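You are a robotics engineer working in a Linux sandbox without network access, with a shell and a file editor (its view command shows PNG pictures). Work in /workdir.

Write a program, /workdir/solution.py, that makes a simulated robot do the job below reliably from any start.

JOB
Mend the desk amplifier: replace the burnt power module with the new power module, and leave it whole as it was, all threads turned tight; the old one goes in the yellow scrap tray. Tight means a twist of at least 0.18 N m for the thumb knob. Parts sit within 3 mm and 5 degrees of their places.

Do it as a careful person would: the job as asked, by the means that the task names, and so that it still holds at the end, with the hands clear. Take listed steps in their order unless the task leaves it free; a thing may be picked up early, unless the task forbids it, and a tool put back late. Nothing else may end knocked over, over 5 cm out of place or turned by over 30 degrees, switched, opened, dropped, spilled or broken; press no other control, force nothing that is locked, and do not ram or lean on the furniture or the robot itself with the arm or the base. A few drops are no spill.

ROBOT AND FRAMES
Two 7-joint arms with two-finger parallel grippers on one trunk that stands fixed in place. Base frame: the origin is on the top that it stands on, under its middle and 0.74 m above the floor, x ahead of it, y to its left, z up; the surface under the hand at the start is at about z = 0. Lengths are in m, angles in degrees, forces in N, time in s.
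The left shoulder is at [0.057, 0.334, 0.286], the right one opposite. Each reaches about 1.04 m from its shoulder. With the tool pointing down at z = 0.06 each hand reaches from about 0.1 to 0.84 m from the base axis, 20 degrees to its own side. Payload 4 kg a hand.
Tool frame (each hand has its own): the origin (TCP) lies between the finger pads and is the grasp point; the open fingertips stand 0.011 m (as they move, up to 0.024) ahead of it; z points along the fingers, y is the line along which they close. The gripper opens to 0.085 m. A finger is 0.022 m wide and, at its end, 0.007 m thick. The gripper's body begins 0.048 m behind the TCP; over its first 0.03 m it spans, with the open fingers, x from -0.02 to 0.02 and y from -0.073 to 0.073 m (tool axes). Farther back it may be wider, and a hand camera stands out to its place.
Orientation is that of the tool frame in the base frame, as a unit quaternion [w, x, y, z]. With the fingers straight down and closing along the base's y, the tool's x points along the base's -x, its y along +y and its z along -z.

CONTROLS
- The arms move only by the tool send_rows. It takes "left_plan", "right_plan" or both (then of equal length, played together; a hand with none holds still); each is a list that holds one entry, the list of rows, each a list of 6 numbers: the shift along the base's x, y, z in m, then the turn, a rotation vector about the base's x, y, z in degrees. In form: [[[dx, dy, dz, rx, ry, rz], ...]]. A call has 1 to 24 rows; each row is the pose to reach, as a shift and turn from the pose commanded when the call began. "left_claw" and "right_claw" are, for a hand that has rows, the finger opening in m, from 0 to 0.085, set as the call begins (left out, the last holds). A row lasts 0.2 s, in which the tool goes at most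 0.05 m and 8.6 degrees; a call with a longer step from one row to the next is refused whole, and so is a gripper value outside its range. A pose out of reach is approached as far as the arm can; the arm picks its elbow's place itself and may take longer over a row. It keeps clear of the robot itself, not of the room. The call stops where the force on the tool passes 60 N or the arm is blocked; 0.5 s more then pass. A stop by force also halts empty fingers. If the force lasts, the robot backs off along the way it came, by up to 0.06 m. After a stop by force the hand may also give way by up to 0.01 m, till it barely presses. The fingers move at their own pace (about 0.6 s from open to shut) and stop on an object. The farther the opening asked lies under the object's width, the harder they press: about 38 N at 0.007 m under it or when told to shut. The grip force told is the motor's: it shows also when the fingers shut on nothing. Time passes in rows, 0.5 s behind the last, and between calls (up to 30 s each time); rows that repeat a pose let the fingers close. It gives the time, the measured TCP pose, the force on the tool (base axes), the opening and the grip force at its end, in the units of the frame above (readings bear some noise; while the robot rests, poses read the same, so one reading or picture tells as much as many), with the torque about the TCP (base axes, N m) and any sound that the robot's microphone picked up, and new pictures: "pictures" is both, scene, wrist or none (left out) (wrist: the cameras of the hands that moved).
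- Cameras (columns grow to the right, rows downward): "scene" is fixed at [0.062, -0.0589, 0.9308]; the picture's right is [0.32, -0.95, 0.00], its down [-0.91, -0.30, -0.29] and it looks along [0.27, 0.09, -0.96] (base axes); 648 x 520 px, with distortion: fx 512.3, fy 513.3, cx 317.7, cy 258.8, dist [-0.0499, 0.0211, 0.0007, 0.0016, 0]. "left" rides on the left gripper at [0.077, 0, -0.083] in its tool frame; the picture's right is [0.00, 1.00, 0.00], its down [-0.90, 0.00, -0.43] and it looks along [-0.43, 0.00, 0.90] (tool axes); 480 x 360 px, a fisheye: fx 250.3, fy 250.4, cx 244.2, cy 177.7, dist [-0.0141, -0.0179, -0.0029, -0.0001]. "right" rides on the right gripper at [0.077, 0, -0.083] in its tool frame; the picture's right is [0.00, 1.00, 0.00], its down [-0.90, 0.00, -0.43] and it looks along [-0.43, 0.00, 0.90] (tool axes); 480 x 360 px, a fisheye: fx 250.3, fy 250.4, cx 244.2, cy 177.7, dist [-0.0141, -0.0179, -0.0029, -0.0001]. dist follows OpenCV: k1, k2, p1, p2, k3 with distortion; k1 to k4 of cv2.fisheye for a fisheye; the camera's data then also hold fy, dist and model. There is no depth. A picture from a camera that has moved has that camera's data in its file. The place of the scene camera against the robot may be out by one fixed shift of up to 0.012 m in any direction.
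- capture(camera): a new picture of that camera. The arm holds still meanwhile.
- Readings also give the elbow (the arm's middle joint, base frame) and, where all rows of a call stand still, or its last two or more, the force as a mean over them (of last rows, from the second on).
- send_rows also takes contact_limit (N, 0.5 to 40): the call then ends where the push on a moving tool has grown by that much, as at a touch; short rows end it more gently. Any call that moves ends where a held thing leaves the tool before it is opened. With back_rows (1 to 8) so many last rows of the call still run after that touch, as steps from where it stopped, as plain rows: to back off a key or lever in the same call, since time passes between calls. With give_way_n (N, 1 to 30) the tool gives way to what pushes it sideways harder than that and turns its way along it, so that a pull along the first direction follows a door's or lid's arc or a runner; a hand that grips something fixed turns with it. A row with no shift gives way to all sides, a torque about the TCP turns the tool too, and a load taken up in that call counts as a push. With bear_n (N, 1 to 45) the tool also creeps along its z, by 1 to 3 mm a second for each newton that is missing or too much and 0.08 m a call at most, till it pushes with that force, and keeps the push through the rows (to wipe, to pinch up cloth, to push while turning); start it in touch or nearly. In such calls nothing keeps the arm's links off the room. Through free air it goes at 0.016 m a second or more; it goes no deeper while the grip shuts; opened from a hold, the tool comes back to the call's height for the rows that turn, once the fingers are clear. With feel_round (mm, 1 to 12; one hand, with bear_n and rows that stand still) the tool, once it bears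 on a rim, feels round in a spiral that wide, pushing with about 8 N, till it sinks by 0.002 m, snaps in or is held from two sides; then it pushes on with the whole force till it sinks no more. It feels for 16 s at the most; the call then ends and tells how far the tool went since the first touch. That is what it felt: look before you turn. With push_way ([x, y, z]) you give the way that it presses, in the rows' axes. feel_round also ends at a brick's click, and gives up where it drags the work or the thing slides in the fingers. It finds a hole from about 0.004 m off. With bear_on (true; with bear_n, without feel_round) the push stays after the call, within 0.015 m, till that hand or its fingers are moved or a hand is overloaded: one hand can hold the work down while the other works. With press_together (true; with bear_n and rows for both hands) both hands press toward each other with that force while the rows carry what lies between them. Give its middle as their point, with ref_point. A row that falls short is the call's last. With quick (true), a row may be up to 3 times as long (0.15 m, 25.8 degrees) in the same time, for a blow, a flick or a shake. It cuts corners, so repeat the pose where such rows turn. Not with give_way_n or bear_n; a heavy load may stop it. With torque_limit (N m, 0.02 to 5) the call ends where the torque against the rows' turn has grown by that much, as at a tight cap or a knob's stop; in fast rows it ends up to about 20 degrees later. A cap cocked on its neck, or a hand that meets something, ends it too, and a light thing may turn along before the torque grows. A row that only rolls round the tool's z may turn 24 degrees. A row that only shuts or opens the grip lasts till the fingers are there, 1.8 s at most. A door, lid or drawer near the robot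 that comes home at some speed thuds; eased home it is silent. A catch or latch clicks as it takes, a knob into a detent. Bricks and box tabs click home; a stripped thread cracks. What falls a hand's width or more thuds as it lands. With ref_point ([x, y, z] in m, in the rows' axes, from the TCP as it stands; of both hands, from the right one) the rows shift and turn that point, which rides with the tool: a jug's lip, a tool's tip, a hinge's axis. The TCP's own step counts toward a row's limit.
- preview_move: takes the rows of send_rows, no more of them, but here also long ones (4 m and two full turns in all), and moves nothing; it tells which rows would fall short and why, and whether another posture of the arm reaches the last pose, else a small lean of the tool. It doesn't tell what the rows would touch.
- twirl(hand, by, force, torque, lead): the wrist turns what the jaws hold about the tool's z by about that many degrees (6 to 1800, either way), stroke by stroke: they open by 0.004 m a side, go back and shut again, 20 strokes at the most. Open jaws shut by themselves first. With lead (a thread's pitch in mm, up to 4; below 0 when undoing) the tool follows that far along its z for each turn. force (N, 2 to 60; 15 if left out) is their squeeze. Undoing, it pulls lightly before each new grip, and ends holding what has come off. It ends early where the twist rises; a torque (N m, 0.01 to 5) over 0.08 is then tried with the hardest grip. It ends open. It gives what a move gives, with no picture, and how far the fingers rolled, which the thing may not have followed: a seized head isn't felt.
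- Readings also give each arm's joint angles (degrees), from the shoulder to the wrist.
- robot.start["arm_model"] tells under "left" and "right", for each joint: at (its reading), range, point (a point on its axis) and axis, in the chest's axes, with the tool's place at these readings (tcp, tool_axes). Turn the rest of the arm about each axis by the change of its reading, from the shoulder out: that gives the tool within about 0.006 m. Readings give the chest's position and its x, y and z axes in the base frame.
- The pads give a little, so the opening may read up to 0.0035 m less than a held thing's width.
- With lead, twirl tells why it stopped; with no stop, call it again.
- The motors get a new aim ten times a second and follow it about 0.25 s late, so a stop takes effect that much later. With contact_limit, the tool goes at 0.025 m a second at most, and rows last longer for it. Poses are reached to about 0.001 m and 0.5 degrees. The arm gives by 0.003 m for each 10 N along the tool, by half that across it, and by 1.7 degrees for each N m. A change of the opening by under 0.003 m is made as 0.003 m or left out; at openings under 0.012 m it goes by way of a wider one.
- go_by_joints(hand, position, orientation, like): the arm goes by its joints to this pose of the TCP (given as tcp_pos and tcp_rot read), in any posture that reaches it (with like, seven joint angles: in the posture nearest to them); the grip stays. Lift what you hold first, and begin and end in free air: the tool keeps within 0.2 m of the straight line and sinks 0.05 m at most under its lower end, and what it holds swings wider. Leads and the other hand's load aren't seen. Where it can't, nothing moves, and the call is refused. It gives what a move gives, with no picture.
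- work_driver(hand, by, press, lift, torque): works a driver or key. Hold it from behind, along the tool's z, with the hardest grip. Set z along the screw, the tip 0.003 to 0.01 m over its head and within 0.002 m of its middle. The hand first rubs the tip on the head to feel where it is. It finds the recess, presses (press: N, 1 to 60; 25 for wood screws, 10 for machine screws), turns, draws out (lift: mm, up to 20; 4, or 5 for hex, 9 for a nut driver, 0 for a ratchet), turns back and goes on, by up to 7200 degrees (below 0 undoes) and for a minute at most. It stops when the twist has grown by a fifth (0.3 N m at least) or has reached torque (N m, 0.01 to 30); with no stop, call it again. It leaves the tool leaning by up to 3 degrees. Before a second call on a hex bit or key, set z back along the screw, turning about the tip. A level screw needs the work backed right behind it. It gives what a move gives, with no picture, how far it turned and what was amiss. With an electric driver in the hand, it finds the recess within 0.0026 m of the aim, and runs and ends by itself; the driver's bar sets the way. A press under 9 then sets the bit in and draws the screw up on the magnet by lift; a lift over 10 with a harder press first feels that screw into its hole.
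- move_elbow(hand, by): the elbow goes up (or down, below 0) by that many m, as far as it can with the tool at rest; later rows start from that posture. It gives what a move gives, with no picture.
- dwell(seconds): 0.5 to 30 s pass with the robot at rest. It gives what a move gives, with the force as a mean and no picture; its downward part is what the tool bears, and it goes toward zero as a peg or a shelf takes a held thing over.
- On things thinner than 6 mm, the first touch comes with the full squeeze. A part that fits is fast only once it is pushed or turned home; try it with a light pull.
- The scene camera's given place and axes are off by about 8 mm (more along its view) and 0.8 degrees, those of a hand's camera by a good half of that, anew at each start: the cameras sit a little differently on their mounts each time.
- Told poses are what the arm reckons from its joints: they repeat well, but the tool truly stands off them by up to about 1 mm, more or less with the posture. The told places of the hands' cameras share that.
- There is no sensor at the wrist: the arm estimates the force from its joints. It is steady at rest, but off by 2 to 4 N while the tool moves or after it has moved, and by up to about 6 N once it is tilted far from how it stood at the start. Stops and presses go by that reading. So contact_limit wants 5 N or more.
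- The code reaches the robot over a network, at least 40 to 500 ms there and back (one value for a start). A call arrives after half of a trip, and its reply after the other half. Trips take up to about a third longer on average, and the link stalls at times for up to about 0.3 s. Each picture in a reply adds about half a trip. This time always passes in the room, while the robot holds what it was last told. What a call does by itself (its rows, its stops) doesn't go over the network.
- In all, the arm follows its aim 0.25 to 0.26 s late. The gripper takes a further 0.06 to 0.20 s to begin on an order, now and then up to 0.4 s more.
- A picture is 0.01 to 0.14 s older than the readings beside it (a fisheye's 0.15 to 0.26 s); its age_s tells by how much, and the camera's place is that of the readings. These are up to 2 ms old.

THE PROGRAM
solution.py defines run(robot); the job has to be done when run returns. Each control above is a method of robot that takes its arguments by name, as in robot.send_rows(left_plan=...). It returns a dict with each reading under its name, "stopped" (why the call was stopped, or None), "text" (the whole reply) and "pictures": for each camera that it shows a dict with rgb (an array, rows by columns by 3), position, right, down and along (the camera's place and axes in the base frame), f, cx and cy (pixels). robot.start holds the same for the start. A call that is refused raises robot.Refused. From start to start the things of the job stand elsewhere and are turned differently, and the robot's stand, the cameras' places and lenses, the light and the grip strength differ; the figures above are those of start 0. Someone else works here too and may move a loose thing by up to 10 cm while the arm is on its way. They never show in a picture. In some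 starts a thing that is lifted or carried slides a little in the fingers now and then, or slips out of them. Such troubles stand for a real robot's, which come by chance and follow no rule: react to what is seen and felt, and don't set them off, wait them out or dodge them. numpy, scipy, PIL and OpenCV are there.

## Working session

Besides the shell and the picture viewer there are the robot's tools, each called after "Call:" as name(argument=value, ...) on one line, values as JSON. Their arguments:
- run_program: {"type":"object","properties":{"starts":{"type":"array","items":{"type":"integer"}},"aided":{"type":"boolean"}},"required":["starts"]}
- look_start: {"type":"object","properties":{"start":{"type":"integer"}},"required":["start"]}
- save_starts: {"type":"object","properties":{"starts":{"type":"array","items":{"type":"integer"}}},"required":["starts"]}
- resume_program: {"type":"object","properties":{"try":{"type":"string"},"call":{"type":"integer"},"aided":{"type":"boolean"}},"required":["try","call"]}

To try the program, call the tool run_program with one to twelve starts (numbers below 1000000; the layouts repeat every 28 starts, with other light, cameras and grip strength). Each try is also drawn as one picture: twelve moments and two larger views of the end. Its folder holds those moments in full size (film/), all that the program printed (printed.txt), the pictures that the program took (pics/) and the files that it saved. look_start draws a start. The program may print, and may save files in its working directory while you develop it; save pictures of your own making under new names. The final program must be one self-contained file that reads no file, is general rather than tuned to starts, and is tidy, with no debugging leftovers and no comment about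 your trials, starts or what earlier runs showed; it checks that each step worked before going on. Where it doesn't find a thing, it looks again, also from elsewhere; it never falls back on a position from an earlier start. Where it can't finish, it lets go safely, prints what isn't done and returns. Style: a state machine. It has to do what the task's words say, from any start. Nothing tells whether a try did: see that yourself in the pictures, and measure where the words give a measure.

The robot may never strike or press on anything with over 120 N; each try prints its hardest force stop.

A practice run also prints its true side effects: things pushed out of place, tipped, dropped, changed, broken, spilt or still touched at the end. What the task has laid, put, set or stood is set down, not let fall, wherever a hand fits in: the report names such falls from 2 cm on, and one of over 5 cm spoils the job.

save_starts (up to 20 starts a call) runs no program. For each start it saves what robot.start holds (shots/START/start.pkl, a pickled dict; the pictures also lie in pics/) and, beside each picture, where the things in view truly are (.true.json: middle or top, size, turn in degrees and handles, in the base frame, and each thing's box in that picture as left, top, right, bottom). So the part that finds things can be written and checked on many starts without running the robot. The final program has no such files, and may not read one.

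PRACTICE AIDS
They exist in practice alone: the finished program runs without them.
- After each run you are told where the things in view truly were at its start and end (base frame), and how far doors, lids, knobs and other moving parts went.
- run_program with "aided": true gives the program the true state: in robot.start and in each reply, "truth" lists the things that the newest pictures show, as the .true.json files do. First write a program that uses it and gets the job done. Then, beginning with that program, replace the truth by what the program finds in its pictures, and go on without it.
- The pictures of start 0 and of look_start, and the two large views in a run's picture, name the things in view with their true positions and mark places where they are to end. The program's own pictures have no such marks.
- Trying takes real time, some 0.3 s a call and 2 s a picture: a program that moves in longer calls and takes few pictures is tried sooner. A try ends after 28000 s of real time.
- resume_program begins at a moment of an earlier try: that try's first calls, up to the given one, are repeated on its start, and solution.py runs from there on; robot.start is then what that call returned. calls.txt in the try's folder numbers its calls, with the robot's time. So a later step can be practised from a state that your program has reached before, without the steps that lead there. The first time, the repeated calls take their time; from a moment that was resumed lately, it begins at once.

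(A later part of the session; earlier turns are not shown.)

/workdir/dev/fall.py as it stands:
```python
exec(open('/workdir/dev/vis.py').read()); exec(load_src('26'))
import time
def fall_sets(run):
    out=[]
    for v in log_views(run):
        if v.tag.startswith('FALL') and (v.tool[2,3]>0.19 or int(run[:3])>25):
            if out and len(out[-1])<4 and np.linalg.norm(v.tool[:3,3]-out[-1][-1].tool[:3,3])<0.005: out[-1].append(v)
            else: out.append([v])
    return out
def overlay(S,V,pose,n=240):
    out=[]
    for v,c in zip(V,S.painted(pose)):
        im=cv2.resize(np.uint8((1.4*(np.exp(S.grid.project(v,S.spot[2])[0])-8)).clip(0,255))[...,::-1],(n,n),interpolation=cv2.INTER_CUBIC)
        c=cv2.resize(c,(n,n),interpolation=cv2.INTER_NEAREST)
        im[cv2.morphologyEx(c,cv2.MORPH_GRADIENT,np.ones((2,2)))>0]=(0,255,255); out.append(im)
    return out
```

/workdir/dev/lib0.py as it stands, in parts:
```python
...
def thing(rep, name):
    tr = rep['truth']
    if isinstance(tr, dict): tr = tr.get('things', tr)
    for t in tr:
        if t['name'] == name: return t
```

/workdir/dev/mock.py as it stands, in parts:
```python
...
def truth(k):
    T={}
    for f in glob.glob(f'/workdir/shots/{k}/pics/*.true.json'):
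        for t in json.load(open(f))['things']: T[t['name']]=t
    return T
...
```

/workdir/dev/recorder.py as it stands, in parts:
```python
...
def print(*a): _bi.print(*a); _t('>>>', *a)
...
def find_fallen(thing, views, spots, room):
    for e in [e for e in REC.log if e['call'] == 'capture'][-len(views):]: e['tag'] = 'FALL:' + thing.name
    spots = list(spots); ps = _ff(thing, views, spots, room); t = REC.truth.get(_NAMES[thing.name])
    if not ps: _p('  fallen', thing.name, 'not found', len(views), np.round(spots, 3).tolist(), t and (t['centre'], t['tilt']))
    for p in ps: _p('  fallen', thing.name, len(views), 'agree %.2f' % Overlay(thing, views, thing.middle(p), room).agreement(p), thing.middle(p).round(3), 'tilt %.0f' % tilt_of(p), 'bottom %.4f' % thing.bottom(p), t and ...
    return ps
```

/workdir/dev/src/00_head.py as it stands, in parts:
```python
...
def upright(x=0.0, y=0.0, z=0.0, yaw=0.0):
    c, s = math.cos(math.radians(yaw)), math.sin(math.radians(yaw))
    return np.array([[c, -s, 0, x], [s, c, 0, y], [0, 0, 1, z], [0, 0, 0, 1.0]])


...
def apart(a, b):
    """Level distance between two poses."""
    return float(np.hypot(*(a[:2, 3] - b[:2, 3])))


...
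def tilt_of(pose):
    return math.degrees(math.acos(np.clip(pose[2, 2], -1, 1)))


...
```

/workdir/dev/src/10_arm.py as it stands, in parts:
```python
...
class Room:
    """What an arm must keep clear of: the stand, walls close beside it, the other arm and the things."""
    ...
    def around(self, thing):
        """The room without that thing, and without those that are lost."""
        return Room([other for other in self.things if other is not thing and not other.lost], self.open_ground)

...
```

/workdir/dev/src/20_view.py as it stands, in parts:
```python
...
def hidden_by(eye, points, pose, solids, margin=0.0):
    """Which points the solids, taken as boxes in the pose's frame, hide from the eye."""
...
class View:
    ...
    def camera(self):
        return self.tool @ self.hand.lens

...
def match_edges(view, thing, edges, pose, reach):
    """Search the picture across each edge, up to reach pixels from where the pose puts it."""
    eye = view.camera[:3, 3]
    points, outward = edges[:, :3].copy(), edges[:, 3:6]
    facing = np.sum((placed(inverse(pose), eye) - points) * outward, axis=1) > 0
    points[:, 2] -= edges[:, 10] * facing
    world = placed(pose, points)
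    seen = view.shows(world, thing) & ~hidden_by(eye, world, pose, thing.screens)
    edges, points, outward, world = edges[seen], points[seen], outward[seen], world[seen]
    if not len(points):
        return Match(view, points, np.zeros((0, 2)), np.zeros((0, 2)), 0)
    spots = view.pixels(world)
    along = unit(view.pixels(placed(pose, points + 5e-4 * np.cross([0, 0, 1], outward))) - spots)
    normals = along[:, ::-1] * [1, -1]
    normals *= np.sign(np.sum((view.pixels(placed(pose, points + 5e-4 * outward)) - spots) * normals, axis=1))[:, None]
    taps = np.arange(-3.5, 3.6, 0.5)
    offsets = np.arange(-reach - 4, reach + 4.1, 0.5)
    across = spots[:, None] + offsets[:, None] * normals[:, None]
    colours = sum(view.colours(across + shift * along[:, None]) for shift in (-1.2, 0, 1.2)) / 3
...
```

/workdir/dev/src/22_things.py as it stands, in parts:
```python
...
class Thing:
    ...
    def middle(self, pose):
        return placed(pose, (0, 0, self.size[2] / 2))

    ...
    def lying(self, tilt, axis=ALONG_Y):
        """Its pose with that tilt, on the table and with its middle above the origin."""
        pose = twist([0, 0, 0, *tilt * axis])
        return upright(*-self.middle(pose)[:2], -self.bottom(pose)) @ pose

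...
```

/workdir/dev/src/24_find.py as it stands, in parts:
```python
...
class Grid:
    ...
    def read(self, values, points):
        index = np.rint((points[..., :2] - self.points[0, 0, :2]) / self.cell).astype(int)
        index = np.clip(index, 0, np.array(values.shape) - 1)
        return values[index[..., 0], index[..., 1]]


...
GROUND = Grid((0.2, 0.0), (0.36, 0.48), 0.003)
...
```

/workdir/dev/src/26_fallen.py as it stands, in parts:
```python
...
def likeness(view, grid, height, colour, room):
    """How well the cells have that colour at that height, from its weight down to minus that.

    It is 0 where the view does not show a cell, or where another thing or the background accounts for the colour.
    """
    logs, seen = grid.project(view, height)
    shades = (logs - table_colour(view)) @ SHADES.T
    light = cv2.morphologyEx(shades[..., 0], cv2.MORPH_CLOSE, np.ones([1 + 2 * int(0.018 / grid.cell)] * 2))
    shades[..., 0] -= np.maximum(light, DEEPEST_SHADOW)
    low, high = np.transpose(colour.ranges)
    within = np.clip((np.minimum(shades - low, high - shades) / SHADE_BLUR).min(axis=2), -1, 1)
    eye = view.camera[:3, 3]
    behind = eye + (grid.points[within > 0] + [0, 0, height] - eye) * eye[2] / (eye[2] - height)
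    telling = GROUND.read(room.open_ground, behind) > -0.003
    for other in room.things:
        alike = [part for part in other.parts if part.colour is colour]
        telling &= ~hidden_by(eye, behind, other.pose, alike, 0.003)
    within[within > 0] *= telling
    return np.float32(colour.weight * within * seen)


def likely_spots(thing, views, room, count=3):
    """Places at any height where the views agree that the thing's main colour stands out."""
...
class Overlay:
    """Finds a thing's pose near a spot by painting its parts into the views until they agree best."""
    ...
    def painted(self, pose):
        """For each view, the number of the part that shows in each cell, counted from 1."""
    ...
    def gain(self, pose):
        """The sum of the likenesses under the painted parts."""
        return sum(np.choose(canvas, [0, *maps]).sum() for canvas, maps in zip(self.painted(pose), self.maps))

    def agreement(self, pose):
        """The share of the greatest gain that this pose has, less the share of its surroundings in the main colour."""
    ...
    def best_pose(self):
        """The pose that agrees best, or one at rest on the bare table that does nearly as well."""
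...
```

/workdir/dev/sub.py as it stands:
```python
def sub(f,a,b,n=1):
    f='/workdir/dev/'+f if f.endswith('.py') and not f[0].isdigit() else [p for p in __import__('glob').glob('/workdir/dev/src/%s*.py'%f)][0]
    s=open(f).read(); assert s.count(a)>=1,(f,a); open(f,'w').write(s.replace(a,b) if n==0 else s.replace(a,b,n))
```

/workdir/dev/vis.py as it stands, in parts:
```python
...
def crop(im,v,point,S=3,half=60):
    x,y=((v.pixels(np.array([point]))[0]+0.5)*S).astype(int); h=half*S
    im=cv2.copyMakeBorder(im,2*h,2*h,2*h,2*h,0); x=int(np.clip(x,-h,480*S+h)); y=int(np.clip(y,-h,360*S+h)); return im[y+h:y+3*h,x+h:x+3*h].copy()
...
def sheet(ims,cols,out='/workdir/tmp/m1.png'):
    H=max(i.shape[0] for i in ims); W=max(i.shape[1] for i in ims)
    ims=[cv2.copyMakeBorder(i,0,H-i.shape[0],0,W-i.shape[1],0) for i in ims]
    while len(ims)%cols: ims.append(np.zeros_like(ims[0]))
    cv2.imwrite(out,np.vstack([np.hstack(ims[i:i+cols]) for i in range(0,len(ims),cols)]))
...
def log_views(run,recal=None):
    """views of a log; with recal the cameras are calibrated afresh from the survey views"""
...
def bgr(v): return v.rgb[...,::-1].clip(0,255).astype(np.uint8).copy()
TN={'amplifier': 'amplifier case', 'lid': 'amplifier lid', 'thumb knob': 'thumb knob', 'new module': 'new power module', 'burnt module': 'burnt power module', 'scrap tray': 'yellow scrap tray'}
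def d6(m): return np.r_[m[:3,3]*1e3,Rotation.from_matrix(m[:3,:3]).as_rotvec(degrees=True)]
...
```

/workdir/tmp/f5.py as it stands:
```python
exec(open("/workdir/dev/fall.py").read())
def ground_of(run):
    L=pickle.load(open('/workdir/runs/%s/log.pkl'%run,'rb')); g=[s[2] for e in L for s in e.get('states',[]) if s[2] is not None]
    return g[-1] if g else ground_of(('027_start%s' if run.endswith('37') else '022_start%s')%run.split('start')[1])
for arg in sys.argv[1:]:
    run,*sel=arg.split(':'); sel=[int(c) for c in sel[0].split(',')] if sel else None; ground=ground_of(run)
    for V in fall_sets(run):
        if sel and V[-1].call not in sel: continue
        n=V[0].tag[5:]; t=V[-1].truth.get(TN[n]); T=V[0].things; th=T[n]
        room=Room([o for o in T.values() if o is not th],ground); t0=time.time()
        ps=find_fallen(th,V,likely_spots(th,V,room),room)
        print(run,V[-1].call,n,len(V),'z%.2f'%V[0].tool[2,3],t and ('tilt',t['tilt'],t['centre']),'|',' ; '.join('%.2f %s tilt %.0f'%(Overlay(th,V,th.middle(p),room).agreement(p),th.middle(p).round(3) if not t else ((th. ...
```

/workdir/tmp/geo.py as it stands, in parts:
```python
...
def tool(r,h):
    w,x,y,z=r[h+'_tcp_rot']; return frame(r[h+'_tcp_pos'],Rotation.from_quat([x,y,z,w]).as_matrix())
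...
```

```bash
cd /workdir; cut -c1-220 runs/039_start7/trace.txt | sed -n 1,30p; cat > tmp/b.py <<'EOF'
exec(open('/workdir/dev/vis.py').read())
V=log_views('039_start7')
W=[v for v in V if v.tag.startswith('FALL')][:12]
ims=[]
for v in W:
    t=v.truth['thumb knob']
    im=cv2.resize(bgr(v),None,fx=3,fy=3,interpolation=cv2.INTER_CUBIC); im=crop(im,v,t['centre'],3,70); cv2.putText(im,str(v.call)+' z%.2f'%v.tool[2,3],(5,20),0,0.7,(0,0,255),2); ims.append(im)
print(t)
sheet(ims,4)
EOF
python3 tmp/b.py
```

```text
[0 0s] ===== SURVEY
[17 49s]   lens left s0.98 [ 75.9   4.  -92.3] err(-0.8 0.1 0.0) 0 tilt 0
[35 101s]   lens right s0.99 [ 74.1  -1.2 -83. ] err(-1.0 -0.0 0.0) 1 tilt 0
[35 101s] ===== KNOB_OFF
[39 118s]   track r z0.122 lid s1.00 (0.1917 0.0783 0.0420) y80.8 t0.0 err(-1.7 0.0 0.0) 1 tilt 0
   [44 322s twirl]  it has come off its thread and is still held
[44 322s]   twirl right (2280.0, True) z 0.1068 [ 32.4  52.2 -68.8 105.   55.5  64.5 162.8]
[47 326s]   load thumb knob s0.81 slid [0.  0.  2.1] [ 0.  -0.4 -0. ] err(-1.0 -0.0 1.1) -0 tilt 1
[49 331s] INJECT ('KNOB_OFF', 'travel', 0.654) (0.2200 0.1606 0.0942) y75.2 t0.6
>>> While trying to unscrew the thumb knob: the thumb knob slipped out of the fingers.
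[50 332s]   search thumb knob
[58 353s]   fallen thumb knob not found 4 [[0.218, 0.165, 0.022], [0.218, 0.288, 0.034], [0.239, 0.156, 0.01]] ([0.221, 0.169, 0.007], 180)
[66 386s]   fallen thumb knob not found 4 [[0.215, 0.165, 0.022], [-0.16, 0.138, 0.034], [0.128, 0.066, 0.034]] ([0.221, 0.169, 0.007], 180)
[74 420s]   fallen thumb knob 4 agree 0.42 [0.215 0.171 0.014] tilt 90 bottom 0.0000 ('err', array([-6. ,  1.8,  6.9]), 'tilt', 180)
[82 454s]   fallen thumb knob not found 4 [[0.215, 0.171, 0.014]] ([0.221, 0.169, 0.007], 180)
[90 480s]   fallen thumb knob not found 4 [[0.215, 0.159, 0.01], [0.215, 0.309, 0.01], [0.029, 0.438, 0.01]] ([0.221, 0.169, 0.007], 180)
[98 516s]   fallen thumb knob 4 agree 0.59 [0.22  0.166 0.007] tilt 180 bottom 0.0000 ('err', array([-0.7, -2.8,  0. ]), 'tilt', 180)
[106 550s]   fallen thumb knob not found 4 [[0.22, 0.166, 0.007]] ([0.221, 0.169, 0.007], 180)
[117 586s]   fallen thumb knob not found 4 [[0.221, 0.177, 0.01], [-0.16, 0.138, 0.034], [0.212, 0.156, 0.046]] ([0.221, 0.169, 0.007], 180)
[125 619s]   fallen thumb knob not found 4 [[0.221, 0.297, 0.034], [0.221, 0.321, 0.022], [0.218, 0.273, 0.046]] ([0.221, 0.169, 0.007], 180)
[133 650s]   fallen thumb knob not found 4 [[-0.019, 0.057, 0.01], [-0.028, 0.033, 0.082], [-0.04, 0.069, 0.046]] ([0.221, 0.169, 0.007], 180)
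[141 684s]   fallen thumb knob not found 4 [[0.236, 0.006, 0.022], [0.254, 0.102, 0.034], [0.245, -0.015, 0.046]] ([0.221, 0.169, 0.007], 180)
[149 715s]   fallen thumb knob not found 4 [[0.077, -0.39, 0.01], [0.038, -0.393, 0.01], [0.062, -0.012, 0.082]] ([0.221, 0.169, 0.007], 180)
>>> While trying to unscrew the thumb knob: the thumb knob is nowhere to be seen.
[149 715s]   search thumb knob
[160 757s]   fallen thumb knob not found 4 [[0.218, 0.165, 0.022], [0.218, 0.288, 0.034], [0.239, 0.156, 0.01]] ([0.221, 0.169, 0.007], 180)
[168 790s]   fallen thumb knob not found 4 [[0.215, 0.162, 0.034], [-0.16, 0.141, 0.034], [0.212, 0.282, 0.034]] ([0.221, 0.169, 0.007], 180)
[176 822s]   fallen thumb knob 4 agree 0.44 [0.215 0.171 0.014] tilt 90 bottom 0.0000 ('err', array([-6.3,  1.7,  6.9]), 'tilt', 180)
[184 854s]   fallen thumb knob not found 4 [[0.215, 0.171, 0.014]] ([0.221, 0.169, 0.007], 180)
[192 880s]   fallen thumb knob not found 4 [[0.218, 0.162, 0.01], [0.212, 0.309, 0.01], [0.029, 0.438, 0.01]] ([0.221, 0.169, 0.007], 180)
{'name': 'thumb knob', 'centre': [0.221, 0.169, 0.007], 'size': [0.028, 0.028, 0.014], 'yaw': -148.0, 'tilt': 180, 'foot_top_z': [0.0, 0.014]}
```

View /workdir/tmp/m1.png

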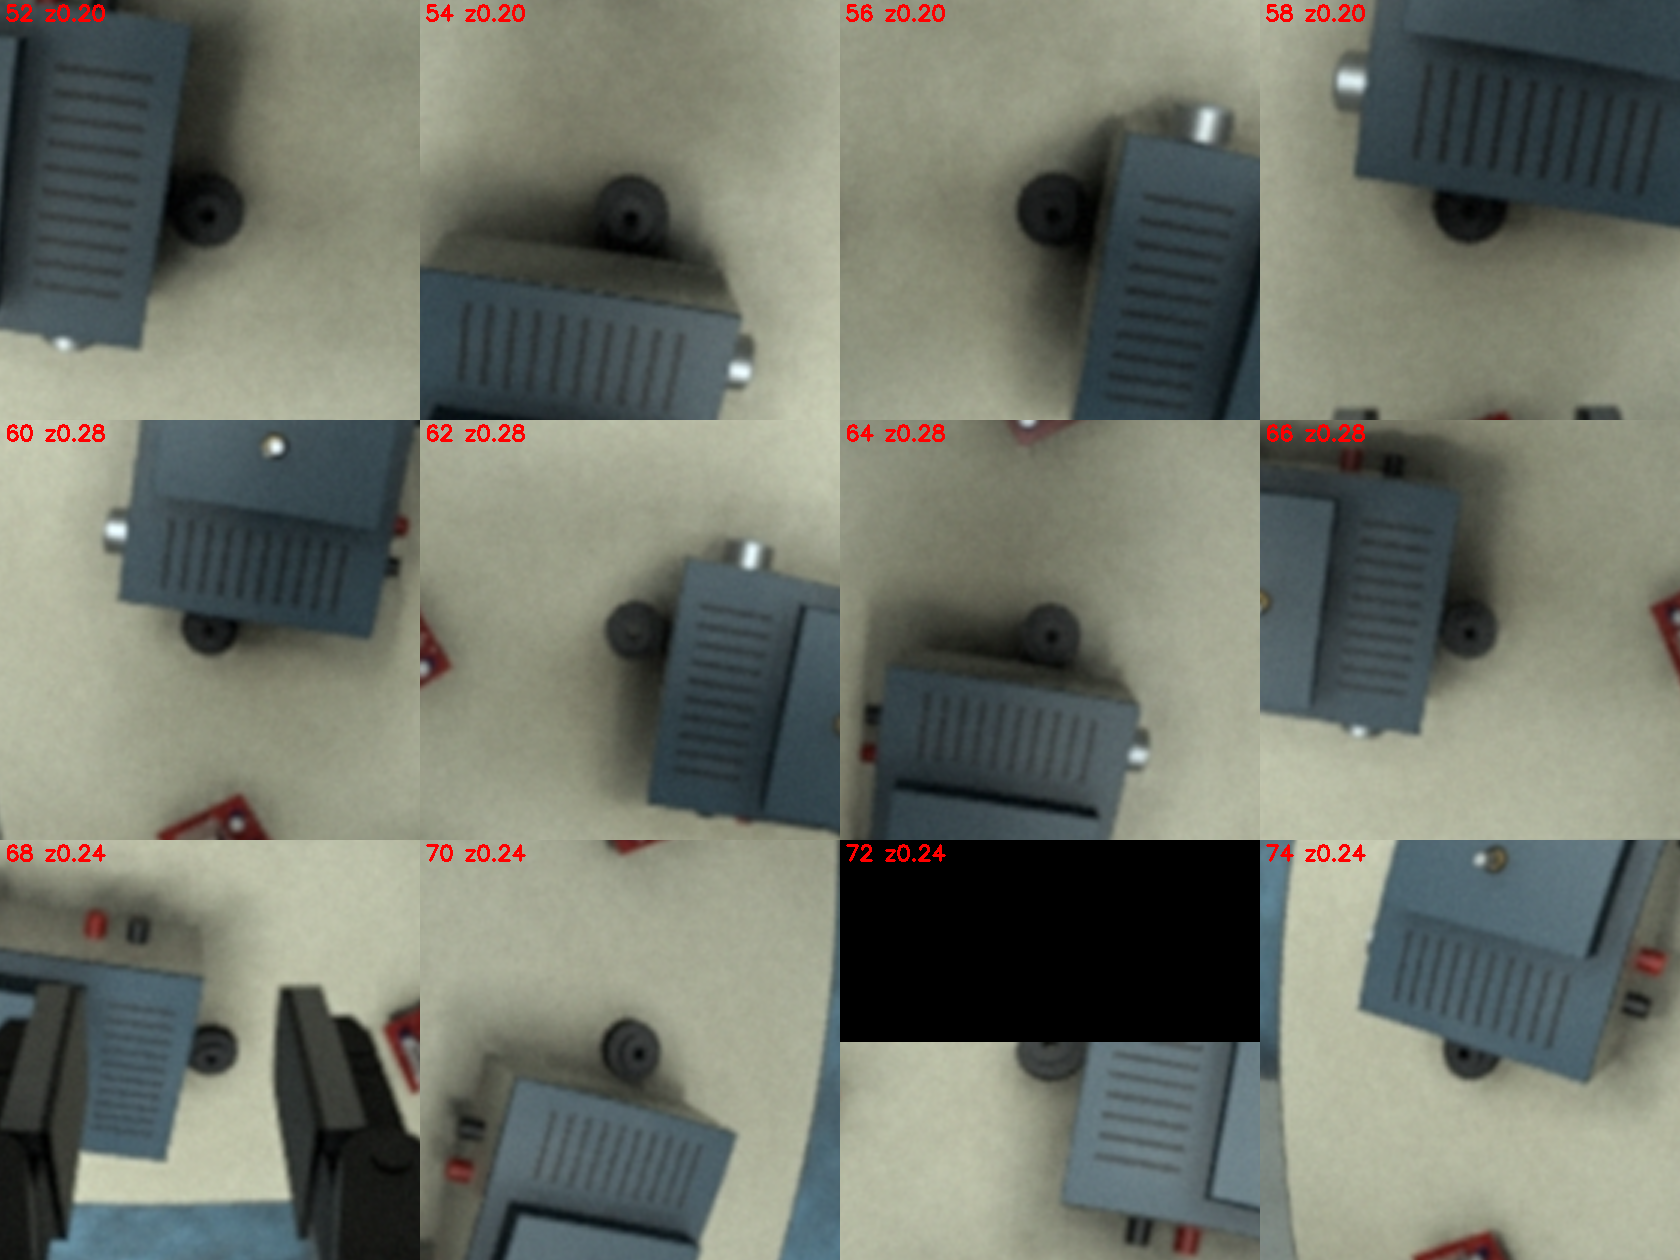

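```bash
cd /workdir; cat > tmp/f6.py <<'EOF'
exec(open("/workdir/tmp/f5.py").read().split("for arg in")[0])
run='039_start7'; ground=ground_of(run); ims=[]
for V in fall_sets(run)[:7]:
    n=V[0].tag[5:]; t=V[-1].truth.get(TN[n]); T=V[0].things; th=T[n]
    room=Room([o for o in T.values() if o is not th],ground)
    p=upright(*t['centre'][:2])@th.lying(180); S=Overlay(th,V,th.middle(p),room)
    w=sum((c>0).sum() for c in S.painted(p)); print(V[-1].call,'agree %.2f'%S.agreement(p),'gain/most %.2f'%(S.gain(p)/w))
    for v,m,o in zip(V,S.maps,overlay(S,V,p,200)):
        ims+=[o,cv2.resize(np.uint8(127+127*m[1])[...,None].repeat(3,2),(200,200),interpolation=cv2.INTER_NEAREST)]
sheet(ims,8)
EOF
python3 tmp/f6.py
```

```text
58 agree 0.32 gain/most 0.61
66 agree 0.14 gain/most 0.40
74 agree 0.34 gain/most 0.42
82 agree 0.23 gain/most 0.56
90 agree -0.07 gain/most 0.17
98 agree 0.41 gain/most 0.55
106 agree 0.25 gain/most 0.58
```

View /workdir/tmp/m1.png

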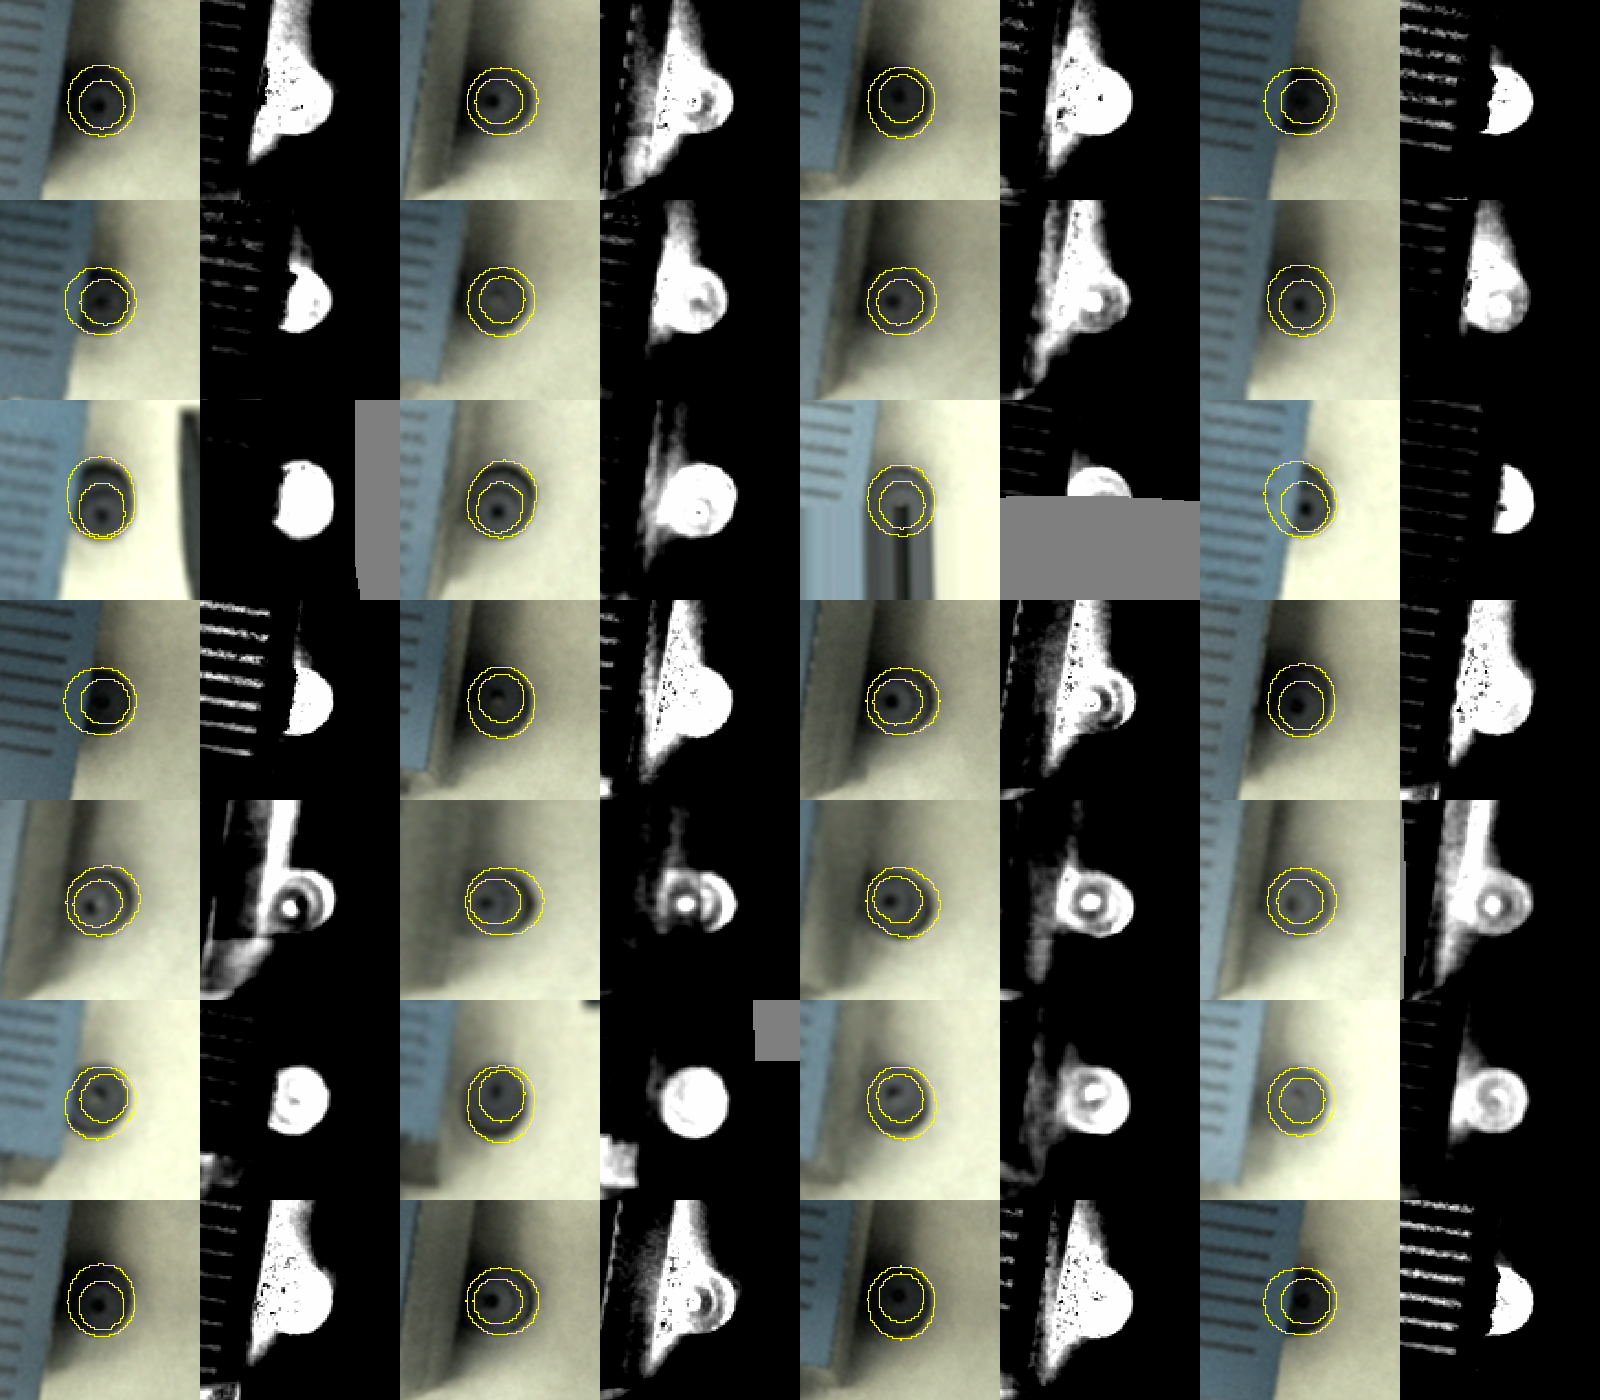

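```bash
cd /workdir; python3 - <<'EOF'
exec(open('/workdir/dev/sub.py').read())
sub('26','''    It is 0 where the view does not show a cell, or where another thing or the background accounts for the colour.
''','''    It is 0 where a cell is out of view or hidden, or where another thing or the background accounts for the colour.
''')
sub('26','''    eye = view.camera[:3, 3]
    behind = eye + (grid.points[within > 0] + [0, 0, height] - eye) * eye[2] / (eye[2] - height)
    telling = GROUND.read(room.open_ground, behind) > -0.003
    for other in room.things:
        alike = [part for part in other.parts if part.colour is colour]
        telling &= ~hidden_by(eye, behind, other.pose, alike, 0.003)
    within[within > 0] *= telling
    return np.float32(colour.weight * within * seen)
''','''    eye, points = view.camera[:3, 3], grid.points + [0, 0, height]
    has, lacks = seen & (within > 0), seen & (within < 0)
    behind = eye + (points - eye) * eye[2] / (eye[2] - height)
    has &= GROUND.read(room.open_ground, behind) > -0.003
    for other in room.things:
        alike = [part for part in other.parts if part.colour is colour]
        has[has] = ~hidden_by(eye, behind[has], other.pose, alike, 0.003)
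        if grid is not GROUND:
            lacks[lacks] = ~hidden_by(eye, points[lacks], other.pose, other.parts)
    return np.float32(colour.weight * within * (has | lacks))
''')
EOF
cat > tmp/f7.py <<'EOF'
exec(open("/workdir/tmp/f5.py").read().split("for arg in")[0])
def parts(S,pose):
    weights = np.array([0, *(part.colour.weight for part in S.thing.parts)]); most=vis=1e-9; around=[]
    for canvas, maps in zip(S.painted(pose), S.maps):
        main = maps[S.thing.parts.index(S.thing.main_part)]
        most += weights[canvas].sum(); vis+=(weights[canvas]*(main!=0)).sum()
        around.append(main[(cv2.dilate(canvas, np.ones((13, 13))) > 0) & (canvas == 0)])
    return S.gain(pose)/most, S.gain(pose)/vis, np.mean(np.concatenate([[0], *around]) > 0)
want=sys.argv[1]
for arg in sys.argv[2:]:
    run,*sel=arg.split(':'); sel=[int(c) for c in sel[0].split(',')] if sel else None; ground=ground_of(run)
    for V in fall_sets(run):
        if sel and V[-1].call not in sel: continue
        n=V[0].tag[5:]; t=V[-1].truth.get(TN[n]); T=V[0].things; th=T[n]
        if want not in n: continue
        room=Room([o for o in T.values() if o is not th],ground)
        for spot in likely_spots(th,V,room):
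            p=Overlay(th,V,spot,room).best_pose(); S=Overlay(th,V,th.middle(p),room); e=(th.middle(p)-t['centre'])*1e3
            print('TRUE ' if np.linalg.norm(e)<15 else 'false',run,V[-1].call,n[:5],'z%.2f'%V[0].tool[2,3],'g %.2f gv %.2f ar %.2f'%parts(S,p),'d %.2f'%apart(p,th.pose),'tilt %.0f/%s'%(tilt_of(p),t['tilt']),e.round(0),th.middle(p).round(3),flush=True)
EOF
export OMP_NUM_THREADS=1; (timeout 570 python3 tmp/f7.py knob 039_start7:58,66,74,82,90,98,106,117,125,133,141,149 039_start1 039_start2 039_start20 > tmp/o1.txt 2>&1 &) ; timeout 570 python3 tmp/f7.py knob 039_start11 031_start29:26,34,94,102,165,173,241,249,260,268,279,287 > tmp/o2.txt 2>&1; sleep 20; sort tmp/o1.txt tmp/o2.txt | awk '$1=="TRUE" || $7>0.3'
```

```text
TRUE  031_start29 102 thumb z0.23 g 0.53 gv 0.53 ar 0.03 d 0.00 tilt 164/0 [-0.  1.  4.] [ 0.222 -0.041  0.085]
TRUE  031_start29 165 thumb z0.20 g 0.64 gv 0.64 ar 0.02 d 0.00 tilt 156/0 [-1.  0.  5.] [ 0.221 -0.042  0.086]
TRUE  031_start29 173 thumb z0.23 g 0.61 gv 0.61 ar 0.02 d 0.00 tilt 5/0 [-0. -0. -1.] [ 0.222 -0.042  0.08 ]
TRUE  031_start29 241 thumb z0.20 g 0.05 gv 0.46 ar 0.02 d 0.37 tilt 90/90 [-1. -3. -0.] [0.123 0.374 0.014]
TRUE  031_start29 26 thumb z0.20 g 0.67 gv 0.67 ar 0.14 d 0.01 tilt 28/0 [ 1. -2. -0.] [ 0.242 -0.062  0.075]
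TRUE  031_start29 26 thumb z0.20 g 0.68 gv 0.68 ar 0.10 d 0.00 tilt 16/0 [ 1. -1.  1.] [ 0.242 -0.061  0.076]
TRUE  031_start29 34 thumb z0.22 g 0.53 gv 0.53 ar 0.10 d 0.00 tilt 5/0 [ 1. -1.  0.] [ 0.242 -0.061  0.075]
TRUE  031_start29 34 thumb z0.22 g 0.56 gv 0.56 ar 0.10 d 0.01 tilt 30/0 [2. 0. 1.] [ 0.243 -0.06   0.076]
TRUE  031_start29 94 thumb z0.20 g 0.64 gv 0.64 ar 0.02 d 0.00 tilt 157/0 [ 1. -0.  5.] [ 0.223 -0.042  0.086]
TRUE  039_start1 101 thumb z0.15 g 0.95 gv 0.95 ar 0.13 d 0.01 tilt 0/0 [ 0. -1.  0.] [ 0.182 -0.209  0.007]
TRUE  039_start1 65 thumb z0.20 g 0.92 gv 0.92 ar 0.01 d 0.02 tilt 180/180 [ 0. -1.  0.] [ 0.252 -0.168  0.007]
TRUE  039_start1 73 thumb z0.15 g 0.94 gv 0.94 ar 0.06 d 0.02 tilt 180/180 [ 0. -1.  0.] [ 0.252 -0.168  0.007]
TRUE  039_start1 92 thumb z0.20 g 0.95 gv 0.95 ar 0.09 d 0.01 tilt 0/0 [ 0. -1.  0.] [ 0.182 -0.209  0.007]
TRUE  039_start11 333 thumb z0.20 g 0.62 gv 0.65 ar 0.22 d 0.11 tilt 0/180 [-2. -0.  0.] [0.277 0.036 0.007]
TRUE  039_start11 333 thumb z0.20 g 0.64 gv 0.66 ar 0.18 d 0.11 tilt 180/180 [-0.  0.  0.] [0.279 0.036 0.007]
TRUE  039_start11 344 thumb z0.15 g 0.74 gv 0.82 ar 0.41 d 0.11 tilt 0/180 [-3.  1.  0.] [0.276 0.037 0.007]
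TRUE  039_start11 344 thumb z0.15 g 0.75 gv 0.83 ar 0.42 d 0.11 tilt 0/180 [-3. -0.  0.] [0.276 0.036 0.007]
TRUE  039_start11 352 thumb z0.15 g 0.75 gv 0.84 ar 0.42 d 0.11 tilt 0/180 [-3. -0.  0.] [0.276 0.036 0.007]
TRUE  039_start11 352 thumb z0.15 g 0.76 gv 0.83 ar 0.42 d 0.11 tilt 0/180 [-3. -0.  0.] [0.276 0.036 0.007]
TRUE  039_start11 363 thumb z0.28 g 0.35 gv 0.90 ar 0.11 d 0.11 tilt 90/180 [-2. -1.  7.] [0.277 0.035 0.014]
TRUE  039_start11 363 thumb z0.28 g 0.35 gv 0.91 ar 0.11 d 0.11 tilt 90/180 [-2. -1.  7.] [0.277 0.035 0.014]
TRUE  039_start11 371 thumb z0.30 g 0.36 gv 0.68 ar 0.17 d 0.11 tilt 0/180 [-2. -0.  0.] [0.277 0.036 0.007]
TRUE  039_start11 371 thumb z0.30 g 0.37 gv 0.71 ar 0.19 d 0.11 tilt 180/180 [-4.  2.  0.] [0.275 0.038 0.007]
TRUE  039_start11 390 thumb z0.34 g 0.65 gv 0.81 ar 0.12 d 0.11 tilt 180/180 [-2.  1.  0.] [0.277 0.037 0.007]
TRUE  039_start11 390 thumb z0.34 g 0.66 gv 0.81 ar 0.12 d 0.11 tilt 180/180 [-2.  2.  0.] [0.277 0.038 0.007]
TRUE  039_start11 398 thumb z0.28 g 0.56 gv 0.80 ar 0.07 d 0.11 tilt 180/180 [-1.  2.  0.] [0.278 0.038 0.007]
TRUE  039_start11 398 thumb z0.28 g 0.56 gv 0.81 ar 0.07 d 0.11 tilt 180/180 [-1.  2.  0.] [0.278 0.038 0.007]
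TRUE  039_start11 406 thumb z0.16 g 0.27 gv 0.78 ar 0.04 d 0.11 tilt 180/180 [0. 1. 0.] [0.279 0.037 0.007]
TRUE  039_start11 414 thumb z0.16 g 0.79 gv 0.86 ar 0.31 d 0.11 tilt 180/180 [-1.  1.  0.] [0.278 0.037 0.007]
TRUE  039_start11 414 thumb z0.16 g 0.79 gv 0.87 ar 0.33 d 0.11 tilt 180/180 [-2.  0.  0.] [0.277 0.036 0.007]
TRUE  039_start11 440 thumb z0.20 g 0.90 gv 0.90 ar 0.01 d 0.00 tilt 180/179 [ 1. -0.  0.] [ 0.322 -0.048  0.007]
TRUE  039_start11 451 thumb z0.15 g 0.93 gv 0.93 ar 0.02 d 0.00 tilt 180/179 [ 0. -0.  0.] [ 0.321 -0.048  0.007]
TRUE  039_start11 475 thumb z0.20 g 0.91 gv 0.91 ar 0.04 d 0.01 tilt 90/90 [ 0.  1. -0.] [0.087 0.124 0.014]
TRUE  039_start11 483 thumb z0.15 g 0.83 gv 0.83 ar 0.04 d 0.01 tilt 90/90 [-0.  1. -0.] [0.087 0.124 0.014]
TRUE  039_start11 510 thumb z0.20 g 0.88 gv 0.88 ar 0.02 d 0.00 tilt 0/0 [ 1. -0.  0.] [ 0.321 -0.056  0.007]
TRUE  039_start11 521 thumb z0.15 g 0.93 gv 0.93 ar 0.08 d 0.00 tilt 0/0 [ 1. -0.  0.] [ 0.321 -0.056  0.007]
TRUE  039_start2 110 thumb z0.34 g 0.47 gv 0.47 ar 0.00 d 0.00 tilt 19/0 [-0. -2. -1.] [ 0.207 -0.038  0.08 ]
TRUE  039_start2 110 thumb z0.34 g 0.49 gv 0.49 ar 0.01 d 0.01 tilt 140/0 [-1. -1.  2.] [ 0.206 -0.037  0.083]
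TRUE  039_start2 121 thumb z0.22 g 0.31 gv 0.31 ar 0.02 d 0.00 tilt 8/0 [ 1. -0. -2.] [ 0.208 -0.036  0.079]
TRUE  039_start2 121 thumb z0.22 g 0.43 gv 0.43 ar 0.07 d 0.01 tilt 57/0 [ 3. -2. -2.] [ 0.21  -0.038  0.079]
TRUE  039_start2 129 thumb z0.22 g 0.24 gv 0.24 ar 0.05 d 0.00 tilt 170/0 [ 3. -1. -1.] [ 0.21  -0.037  0.08 ]
TRUE  039_start2 129 thumb z0.22 g 0.26 gv 0.26 ar 0.02 d 0.00 tilt 11/0 [ 0. -1. -1.] [ 0.207 -0.037  0.08 ]
TRUE  039_start2 129 thumb z0.22 g 0.39 gv 0.41 ar 0.08 d 0.01 tilt 57/0 [ 3. -1. -2.] [ 0.21  -0.037  0.079]
TRUE  039_start2 137 thumb z0.30 g -0.10 gv -0.11 ar 0.00 d 0.00 tilt 36/0 [ 1. -2. -8.] [ 0.208 -0.038  0.073]
TRUE  039_start2 137 thumb z0.30 g 0.13 gv 0.15 ar 0.05 d 0.01 tilt 54/0 [  3.  -3. -12.] [ 0.21  -0.039  0.069]
TRUE  039_start2 146 thumb z0.30 g -0.01 gv -0.01 ar 0.03 d 0.01 tilt 56/0 [ 1.  3. -0.] [ 0.208 -0.033  0.081]
TRUE  039_start2 168 thumb z0.29 g 0.30 gv 0.38 ar 0.02 d 0.00 tilt 10/0 [-4. -0. -1.] [ 0.203 -0.036  0.08 ]
TRUE  039_start2 168 thumb z0.29 g 0.45 gv 0.58 ar 0.06 d 0.00 tilt 16/0 [-3. -3. -1.] [ 0.204 -0.039  0.08 ]
TRUE  039_start2 179 thumb z0.22 g 0.33 gv 0.33 ar 0.06 d 0.00 tilt 170/0 [ 0. -3. -1.] [ 0.207 -0.039  0.08 ]
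TRUE  039_start2 179 thumb z0.22 g 0.37 gv 0.37 ar 0.01 d 0.00 tilt 8/0 [ 0. -1. -1.] [ 0.207 -0.037  0.08 ]
TRUE  039_start2 179 thumb z0.22 g 0.50 gv 0.51 ar 0.05 d 0.01 tilt 55/0 [ 3. -2. -2.] [ 0.21  -0.038  0.079]
TRUE  039_start2 204 thumb z0.20 g 0.94 gv 0.94 ar 0.06 d 0.00 tilt 0/0 [-0. -1.  0.] [ 0.133 -0.141  0.007]
TRUE  039_start2 58 thumb z0.20 g 0.38 gv 0.39 ar 0.04 d 0.00 tilt 9/0 [ 0. -2. -3.] [ 0.207 -0.038  0.078]
TRUE  039_start2 58 thumb z0.20 g 0.43 gv 0.44 ar 0.06 d 0.01 tilt 41/0 [ 4. -1. -4.] [ 0.211 -0.037  0.077]
TRUE  039_start2 58 thumb z0.20 g 0.51 gv 0.51 ar 0.06 d 0.01 tilt 56/0 [ 2. -2. -2.] [ 0.209 -0.038  0.079]
TRUE  039_start2 66 thumb z0.22 g 0.24 gv 0.24 ar 0.03 d 0.00 tilt 170/0 [ 1. -2.  3.] [ 0.208 -0.038  0.084]
TRUE  039_start2 66 thumb z0.22 g 0.24 gv 0.24 ar 0.03 d 0.00 tilt 7/0 [ 1. -1. -2.] [ 0.208 -0.037  0.079]
TRUE  039_start2 66 thumb z0.22 g 0.39 gv 0.41 ar 0.09 d 0.01 tilt 58/0 [ 3. -2. -2.] [ 0.21  -0.038  0.079]
TRUE  039_start2 74 thumb z0.28 g -0.13 gv -0.18 ar 0.05 d 0.01 tilt 102/0 [  3.   3. -13.] [ 0.21  -0.033  0.068]
TRUE  039_start2 82 thumb z0.24 g 0.04 gv 0.06 ar 0.07 d 0.01 tilt 61/0 [-4. -4. -2.] [ 0.203 -0.04   0.079]
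TRUE  039_start2 94 thumb z0.28 g 0.00 gv 0.01 ar 0.03 d 0.01 tilt 57/0 [-2.  1. -2.] [ 0.205 -0.035  0.079]
TRUE  039_start7 106 thumb z0.15 g 0.73 gv 0.81 ar 0.36 d 0.01 tilt 180/180 [-1. -2.  0.] [0.22  0.167 0.007]
TRUE  039_start7 106 thumb z0.15 g 0.73 gv 0.81 ar 0.37 d 0.01 tilt 180/180 [-1. -2.  0.] [0.22  0.167 0.007]
TRUE  039_start7 117 thumb z0.34 g 0.23 gv 0.50 ar 0.01 d 0.01 tilt 180/180 [-1. -1.  0.] [0.22  0.168 0.007]
TRUE  039_start7 117 thumb z0.34 g 0.23 gv 0.50 ar 0.01 d 0.01 tilt 180/180 [-1. -2.  0.] [0.22  0.167 0.007]
TRUE  039_start7 58 thumb z0.20 g 0.75 gv 0.81 ar 0.34 d 0.01 tilt 0/180 [-1. -3.  0.] [0.22  0.166 0.007]
TRUE  039_start7 58 thumb z0.20 g 0.75 gv 0.81 ar 0.34 d 0.01 tilt 0/180 [-1. -3.  0.] [0.22  0.166 0.007]
TRUE  039_start7 66 thumb z0.28 g 0.63 gv 0.70 ar 0.30 d 0.00 tilt 0/180 [-3. -5.  0.] [0.218 0.164 0.007]
TRUE  039_start7 74 thumb z0.24 g 0.54 gv 0.72 ar 0.08 d 0.01 tilt 180/180 [ 0. -1.  0.] [0.221 0.168 0.007]
TRUE  039_start7 82 thumb z0.15 g 0.69 gv 0.76 ar 0.38 d 0.01 tilt 0/180 [-2. -3.  0.] [0.219 0.166 0.007]
TRUE  039_start7 82 thumb z0.15 g 0.69 gv 0.76 ar 0.39 d 0.01 tilt 0/180 [-2. -3.  0.] [0.219 0.166 0.007]
TRUE  039_start7 90 thumb z0.29 g 0.34 gv 0.34 ar 0.23 d 0.00 tilt 180/180 [-0. -4.  0.] [0.221 0.165 0.007]
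TRUE  039_start7 98 thumb z0.30 g 0.71 gv 0.74 ar 0.08 d 0.01 tilt 180/180 [-1. -3.  0.] [0.22  0.166 0.007]
false 031_start29 102 thumb z0.23 g 0.44 gv 0.69 ar 0.13 d 0.23 tilt 22/0 [ 29. 227. -60.] [0.251 0.185 0.021]
false 031_start29 102 thumb z0.23 g 0.45 gv 0.73 ar 0.15 d 0.23 tilt 17/0 [ 29. 228. -60.] [0.251 0.186 0.021]
false 031_start29 165 thumb z0.20 g 0.32 gv 0.66 ar 0.13 d 0.23 tilt 143/0 [ 30. 227. -56.] [0.252 0.185 0.025]
false 031_start29 165 thumb z0.20 g 0.32 gv 0.69 ar 0.12 d 0.23 tilt 25/0 [ 29. 226. -58.] [0.251 0.184 0.023]
false 031_start29 173 thumb z0.23 g 0.47 gv 0.73 ar 0.14 d 0.23 tilt 21/0 [ 29. 228. -61.] [0.251 0.186 0.02 ]
false 031_start29 173 thumb z0.23 g 0.47 gv 0.75 ar 0.15 d 0.23 tilt 20/0 [ 28. 229. -61.] [0.25  0.187 0.02 ]
false 031_start29 241 thumb z0.20 g 0.32 gv 0.72 ar 0.14 d 0.19 tilt 49/90 [ 124. -190.   17.] [0.248 0.187 0.031]
false 031_start29 241 thumb z0.20 g 0.37 gv 0.77 ar 0.17 d 0.19 tilt 58/90 [ 124. -191.   13.] [0.248 0.186 0.027]
false 031_start29 249 thumb z0.34 g 0.36 gv 0.61 ar 0.09 d 0.19 tilt 14/90 [ 127. -194.   12.] [0.251 0.183 0.026]
false 031_start29 249 thumb z0.34 g 0.37 gv 0.64 ar 0.09 d 0.19 tilt 12/90 [ 126. -193.   11.] [0.25  0.184 0.025]
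false 031_start29 249 thumb z0.34 g 0.45 gv 0.74 ar 0.15 d 0.19 tilt 56/90 [ 126. -193.   14.] [0.25  0.184 0.028]
false 031_start29 26 thumb z0.20 g 0.32 gv 0.76 ar 0.12 d 0.25 tilt 21/0 [  9. 247. -53.] [0.25  0.187 0.022]
false 031_start29 279 thumb z0.28 g 0.77 gv 0.84 ar 0.27 d 0.19 tilt 17/90 [ 128. -191.   12.] [0.252 0.186 0.026]
false 031_start29 279 thumb z0.28 g 0.80 gv 0.89 ar 0.29 d 0.19 tilt 12/90 [ 127. -191.    9.] [0.251 0.186 0.023]
false 031_start29 287 thumb z0.16 g 0.56 gv 0.80 ar 0.28 d 0.08 tilt 26/90 [ 132. -343.   17.] [0.256 0.034 0.031]
false 031_start29 287 thumb z0.16 g 0.57 gv 0.82 ar 0.30 d 0.08 tilt 110/90 [ 131. -340.   20.] [0.255 0.037 0.034]
false 031_start29 287 thumb z0.16 g 0.76 gv 0.89 ar 0.38 d 0.20 tilt 25/90 [ 127. -185.   14.] [0.251 0.192 0.028]
false 031_start29 34 thumb z0.22 g 0.31 gv 0.62 ar 0.12 d 0.24 tilt 25/0 [  9. 242. -50.] [0.25  0.182 0.025]
false 031_start29 94 thumb z0.20 g 0.33 gv 0.69 ar 0.12 d 0.23 tilt 21/0 [ 29. 225. -58.] [0.251 0.183 0.023]
false 039_start1 101 thumb z0.15 g 0.38 gv 0.73 ar 0.19 d 0.09 tilt 84/0 [13. 95. 12.] [ 0.195 -0.113  0.019]
false 039_start1 73 thumb z0.15 g 0.50 gv 0.77 ar 0.14 d 0.08 tilt 97/180 [14. 82.  9.] [ 0.266 -0.085  0.016]
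false 039_start1 92 thumb z0.20 g 0.32 gv 0.75 ar 0.12 d 0.13 tilt 48/0 [  50. -108.   23.] [ 0.232 -0.316  0.03 ]
false 039_start1 92 thumb z0.20 g 0.40 gv 0.71 ar 0.22 d 0.09 tilt 75/0 [14. 96. 11.] [ 0.196 -0.112  0.018]
false 039_start11 398 thumb z0.28 g 0.74 gv 0.85 ar 0.18 d 0.28 tilt 154/180 [-32. 169.  13.] [0.247 0.205 0.02 ]
false 039_start11 406 thumb z0.16 g 0.70 gv 0.79 ar 0.34 d 0.28 tilt 4/180 [-33. 165.  17.] [0.246 0.201 0.024]
false 039_start11 406 thumb z0.16 g 0.73 gv 0.84 ar 0.38 d 0.27 tilt 3/180 [-33. 164.  14.] [0.246 0.2   0.021]
false 039_start11 440 thumb z0.20 g 0.46 gv 0.67 ar 0.18 d 0.08 tilt 79/179 [-66.  26.  17.] [ 0.255 -0.022  0.024]
false 039_start11 451 thumb z0.15 g 0.36 gv 0.70 ar 0.06 d 0.08 tilt 99/179 [-66.  27.  14.] [ 0.255 -0.021  0.021]
false 039_start11 475 thumb z0.20 g 0.40 gv 0.73 ar 0.18 d 0.16 tilt 40/90 [155.  74.  17.] [0.242 0.197 0.031]
false 039_start11 510 thumb z0.20 g 0.43 gv 0.67 ar 0.18 d 0.08 tilt 81/0 [-65.  32.  21.] [ 0.255 -0.024  0.028]
false 039_start2 157 thumb z0.29 g 0.41 gv 0.41 ar 0.23 d 0.43 tilt 111/0 [-122. -401.  -66.] [ 0.085 -0.437  0.015]
false 039_start2 157 thumb z0.29 g 0.53 gv 0.70 ar 0.23 d 0.06 tilt 71/0 [ 11. -63. -44.] [ 0.218 -0.099  0.037]
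false 039_start2 157 thumb z0.29 g 0.58 gv 0.78 ar 0.26 d 0.06 tilt 83/0 [ 11. -62. -43.] [ 0.218 -0.098  0.038]
false 039_start2 204 thumb z0.20 g 0.35 gv 0.71 ar 0.24 d 0.06 tilt 148/0 [15. 60. 11.] [ 0.148 -0.08   0.018]
false 039_start2 204 thumb z0.20 g 0.36 gv 0.73 ar 0.24 d 0.07 tilt 41/0 [13. 63.  6.] [ 0.146 -0.077  0.013]
false 039_start2 74 thumb z0.28 g 0.33 gv 0.58 ar 0.20 d 0.05 tilt 56/0 [ 17. -56. -53.] [ 0.224 -0.092  0.028]
false 039_start7 106 thumb z0.15 g 0.34 gv 0.66 ar 0.13 d 0.13 tilt 159/180 [  0. 124.  26.] [0.221 0.293 0.033]
false 039_start7 58 thumb z0.20 g 0.35 gv 0.66 ar 0.20 d 0.14 tilt 102/180 [ -4. 125.  18.] [0.217 0.294 0.025]
false 039_start7 82 thumb z0.15 g 0.39 gv 0.71 ar 0.17 d 0.14 tilt 148/180 [ -1. 127.  19.] [0.22  0.296 0.026]
```

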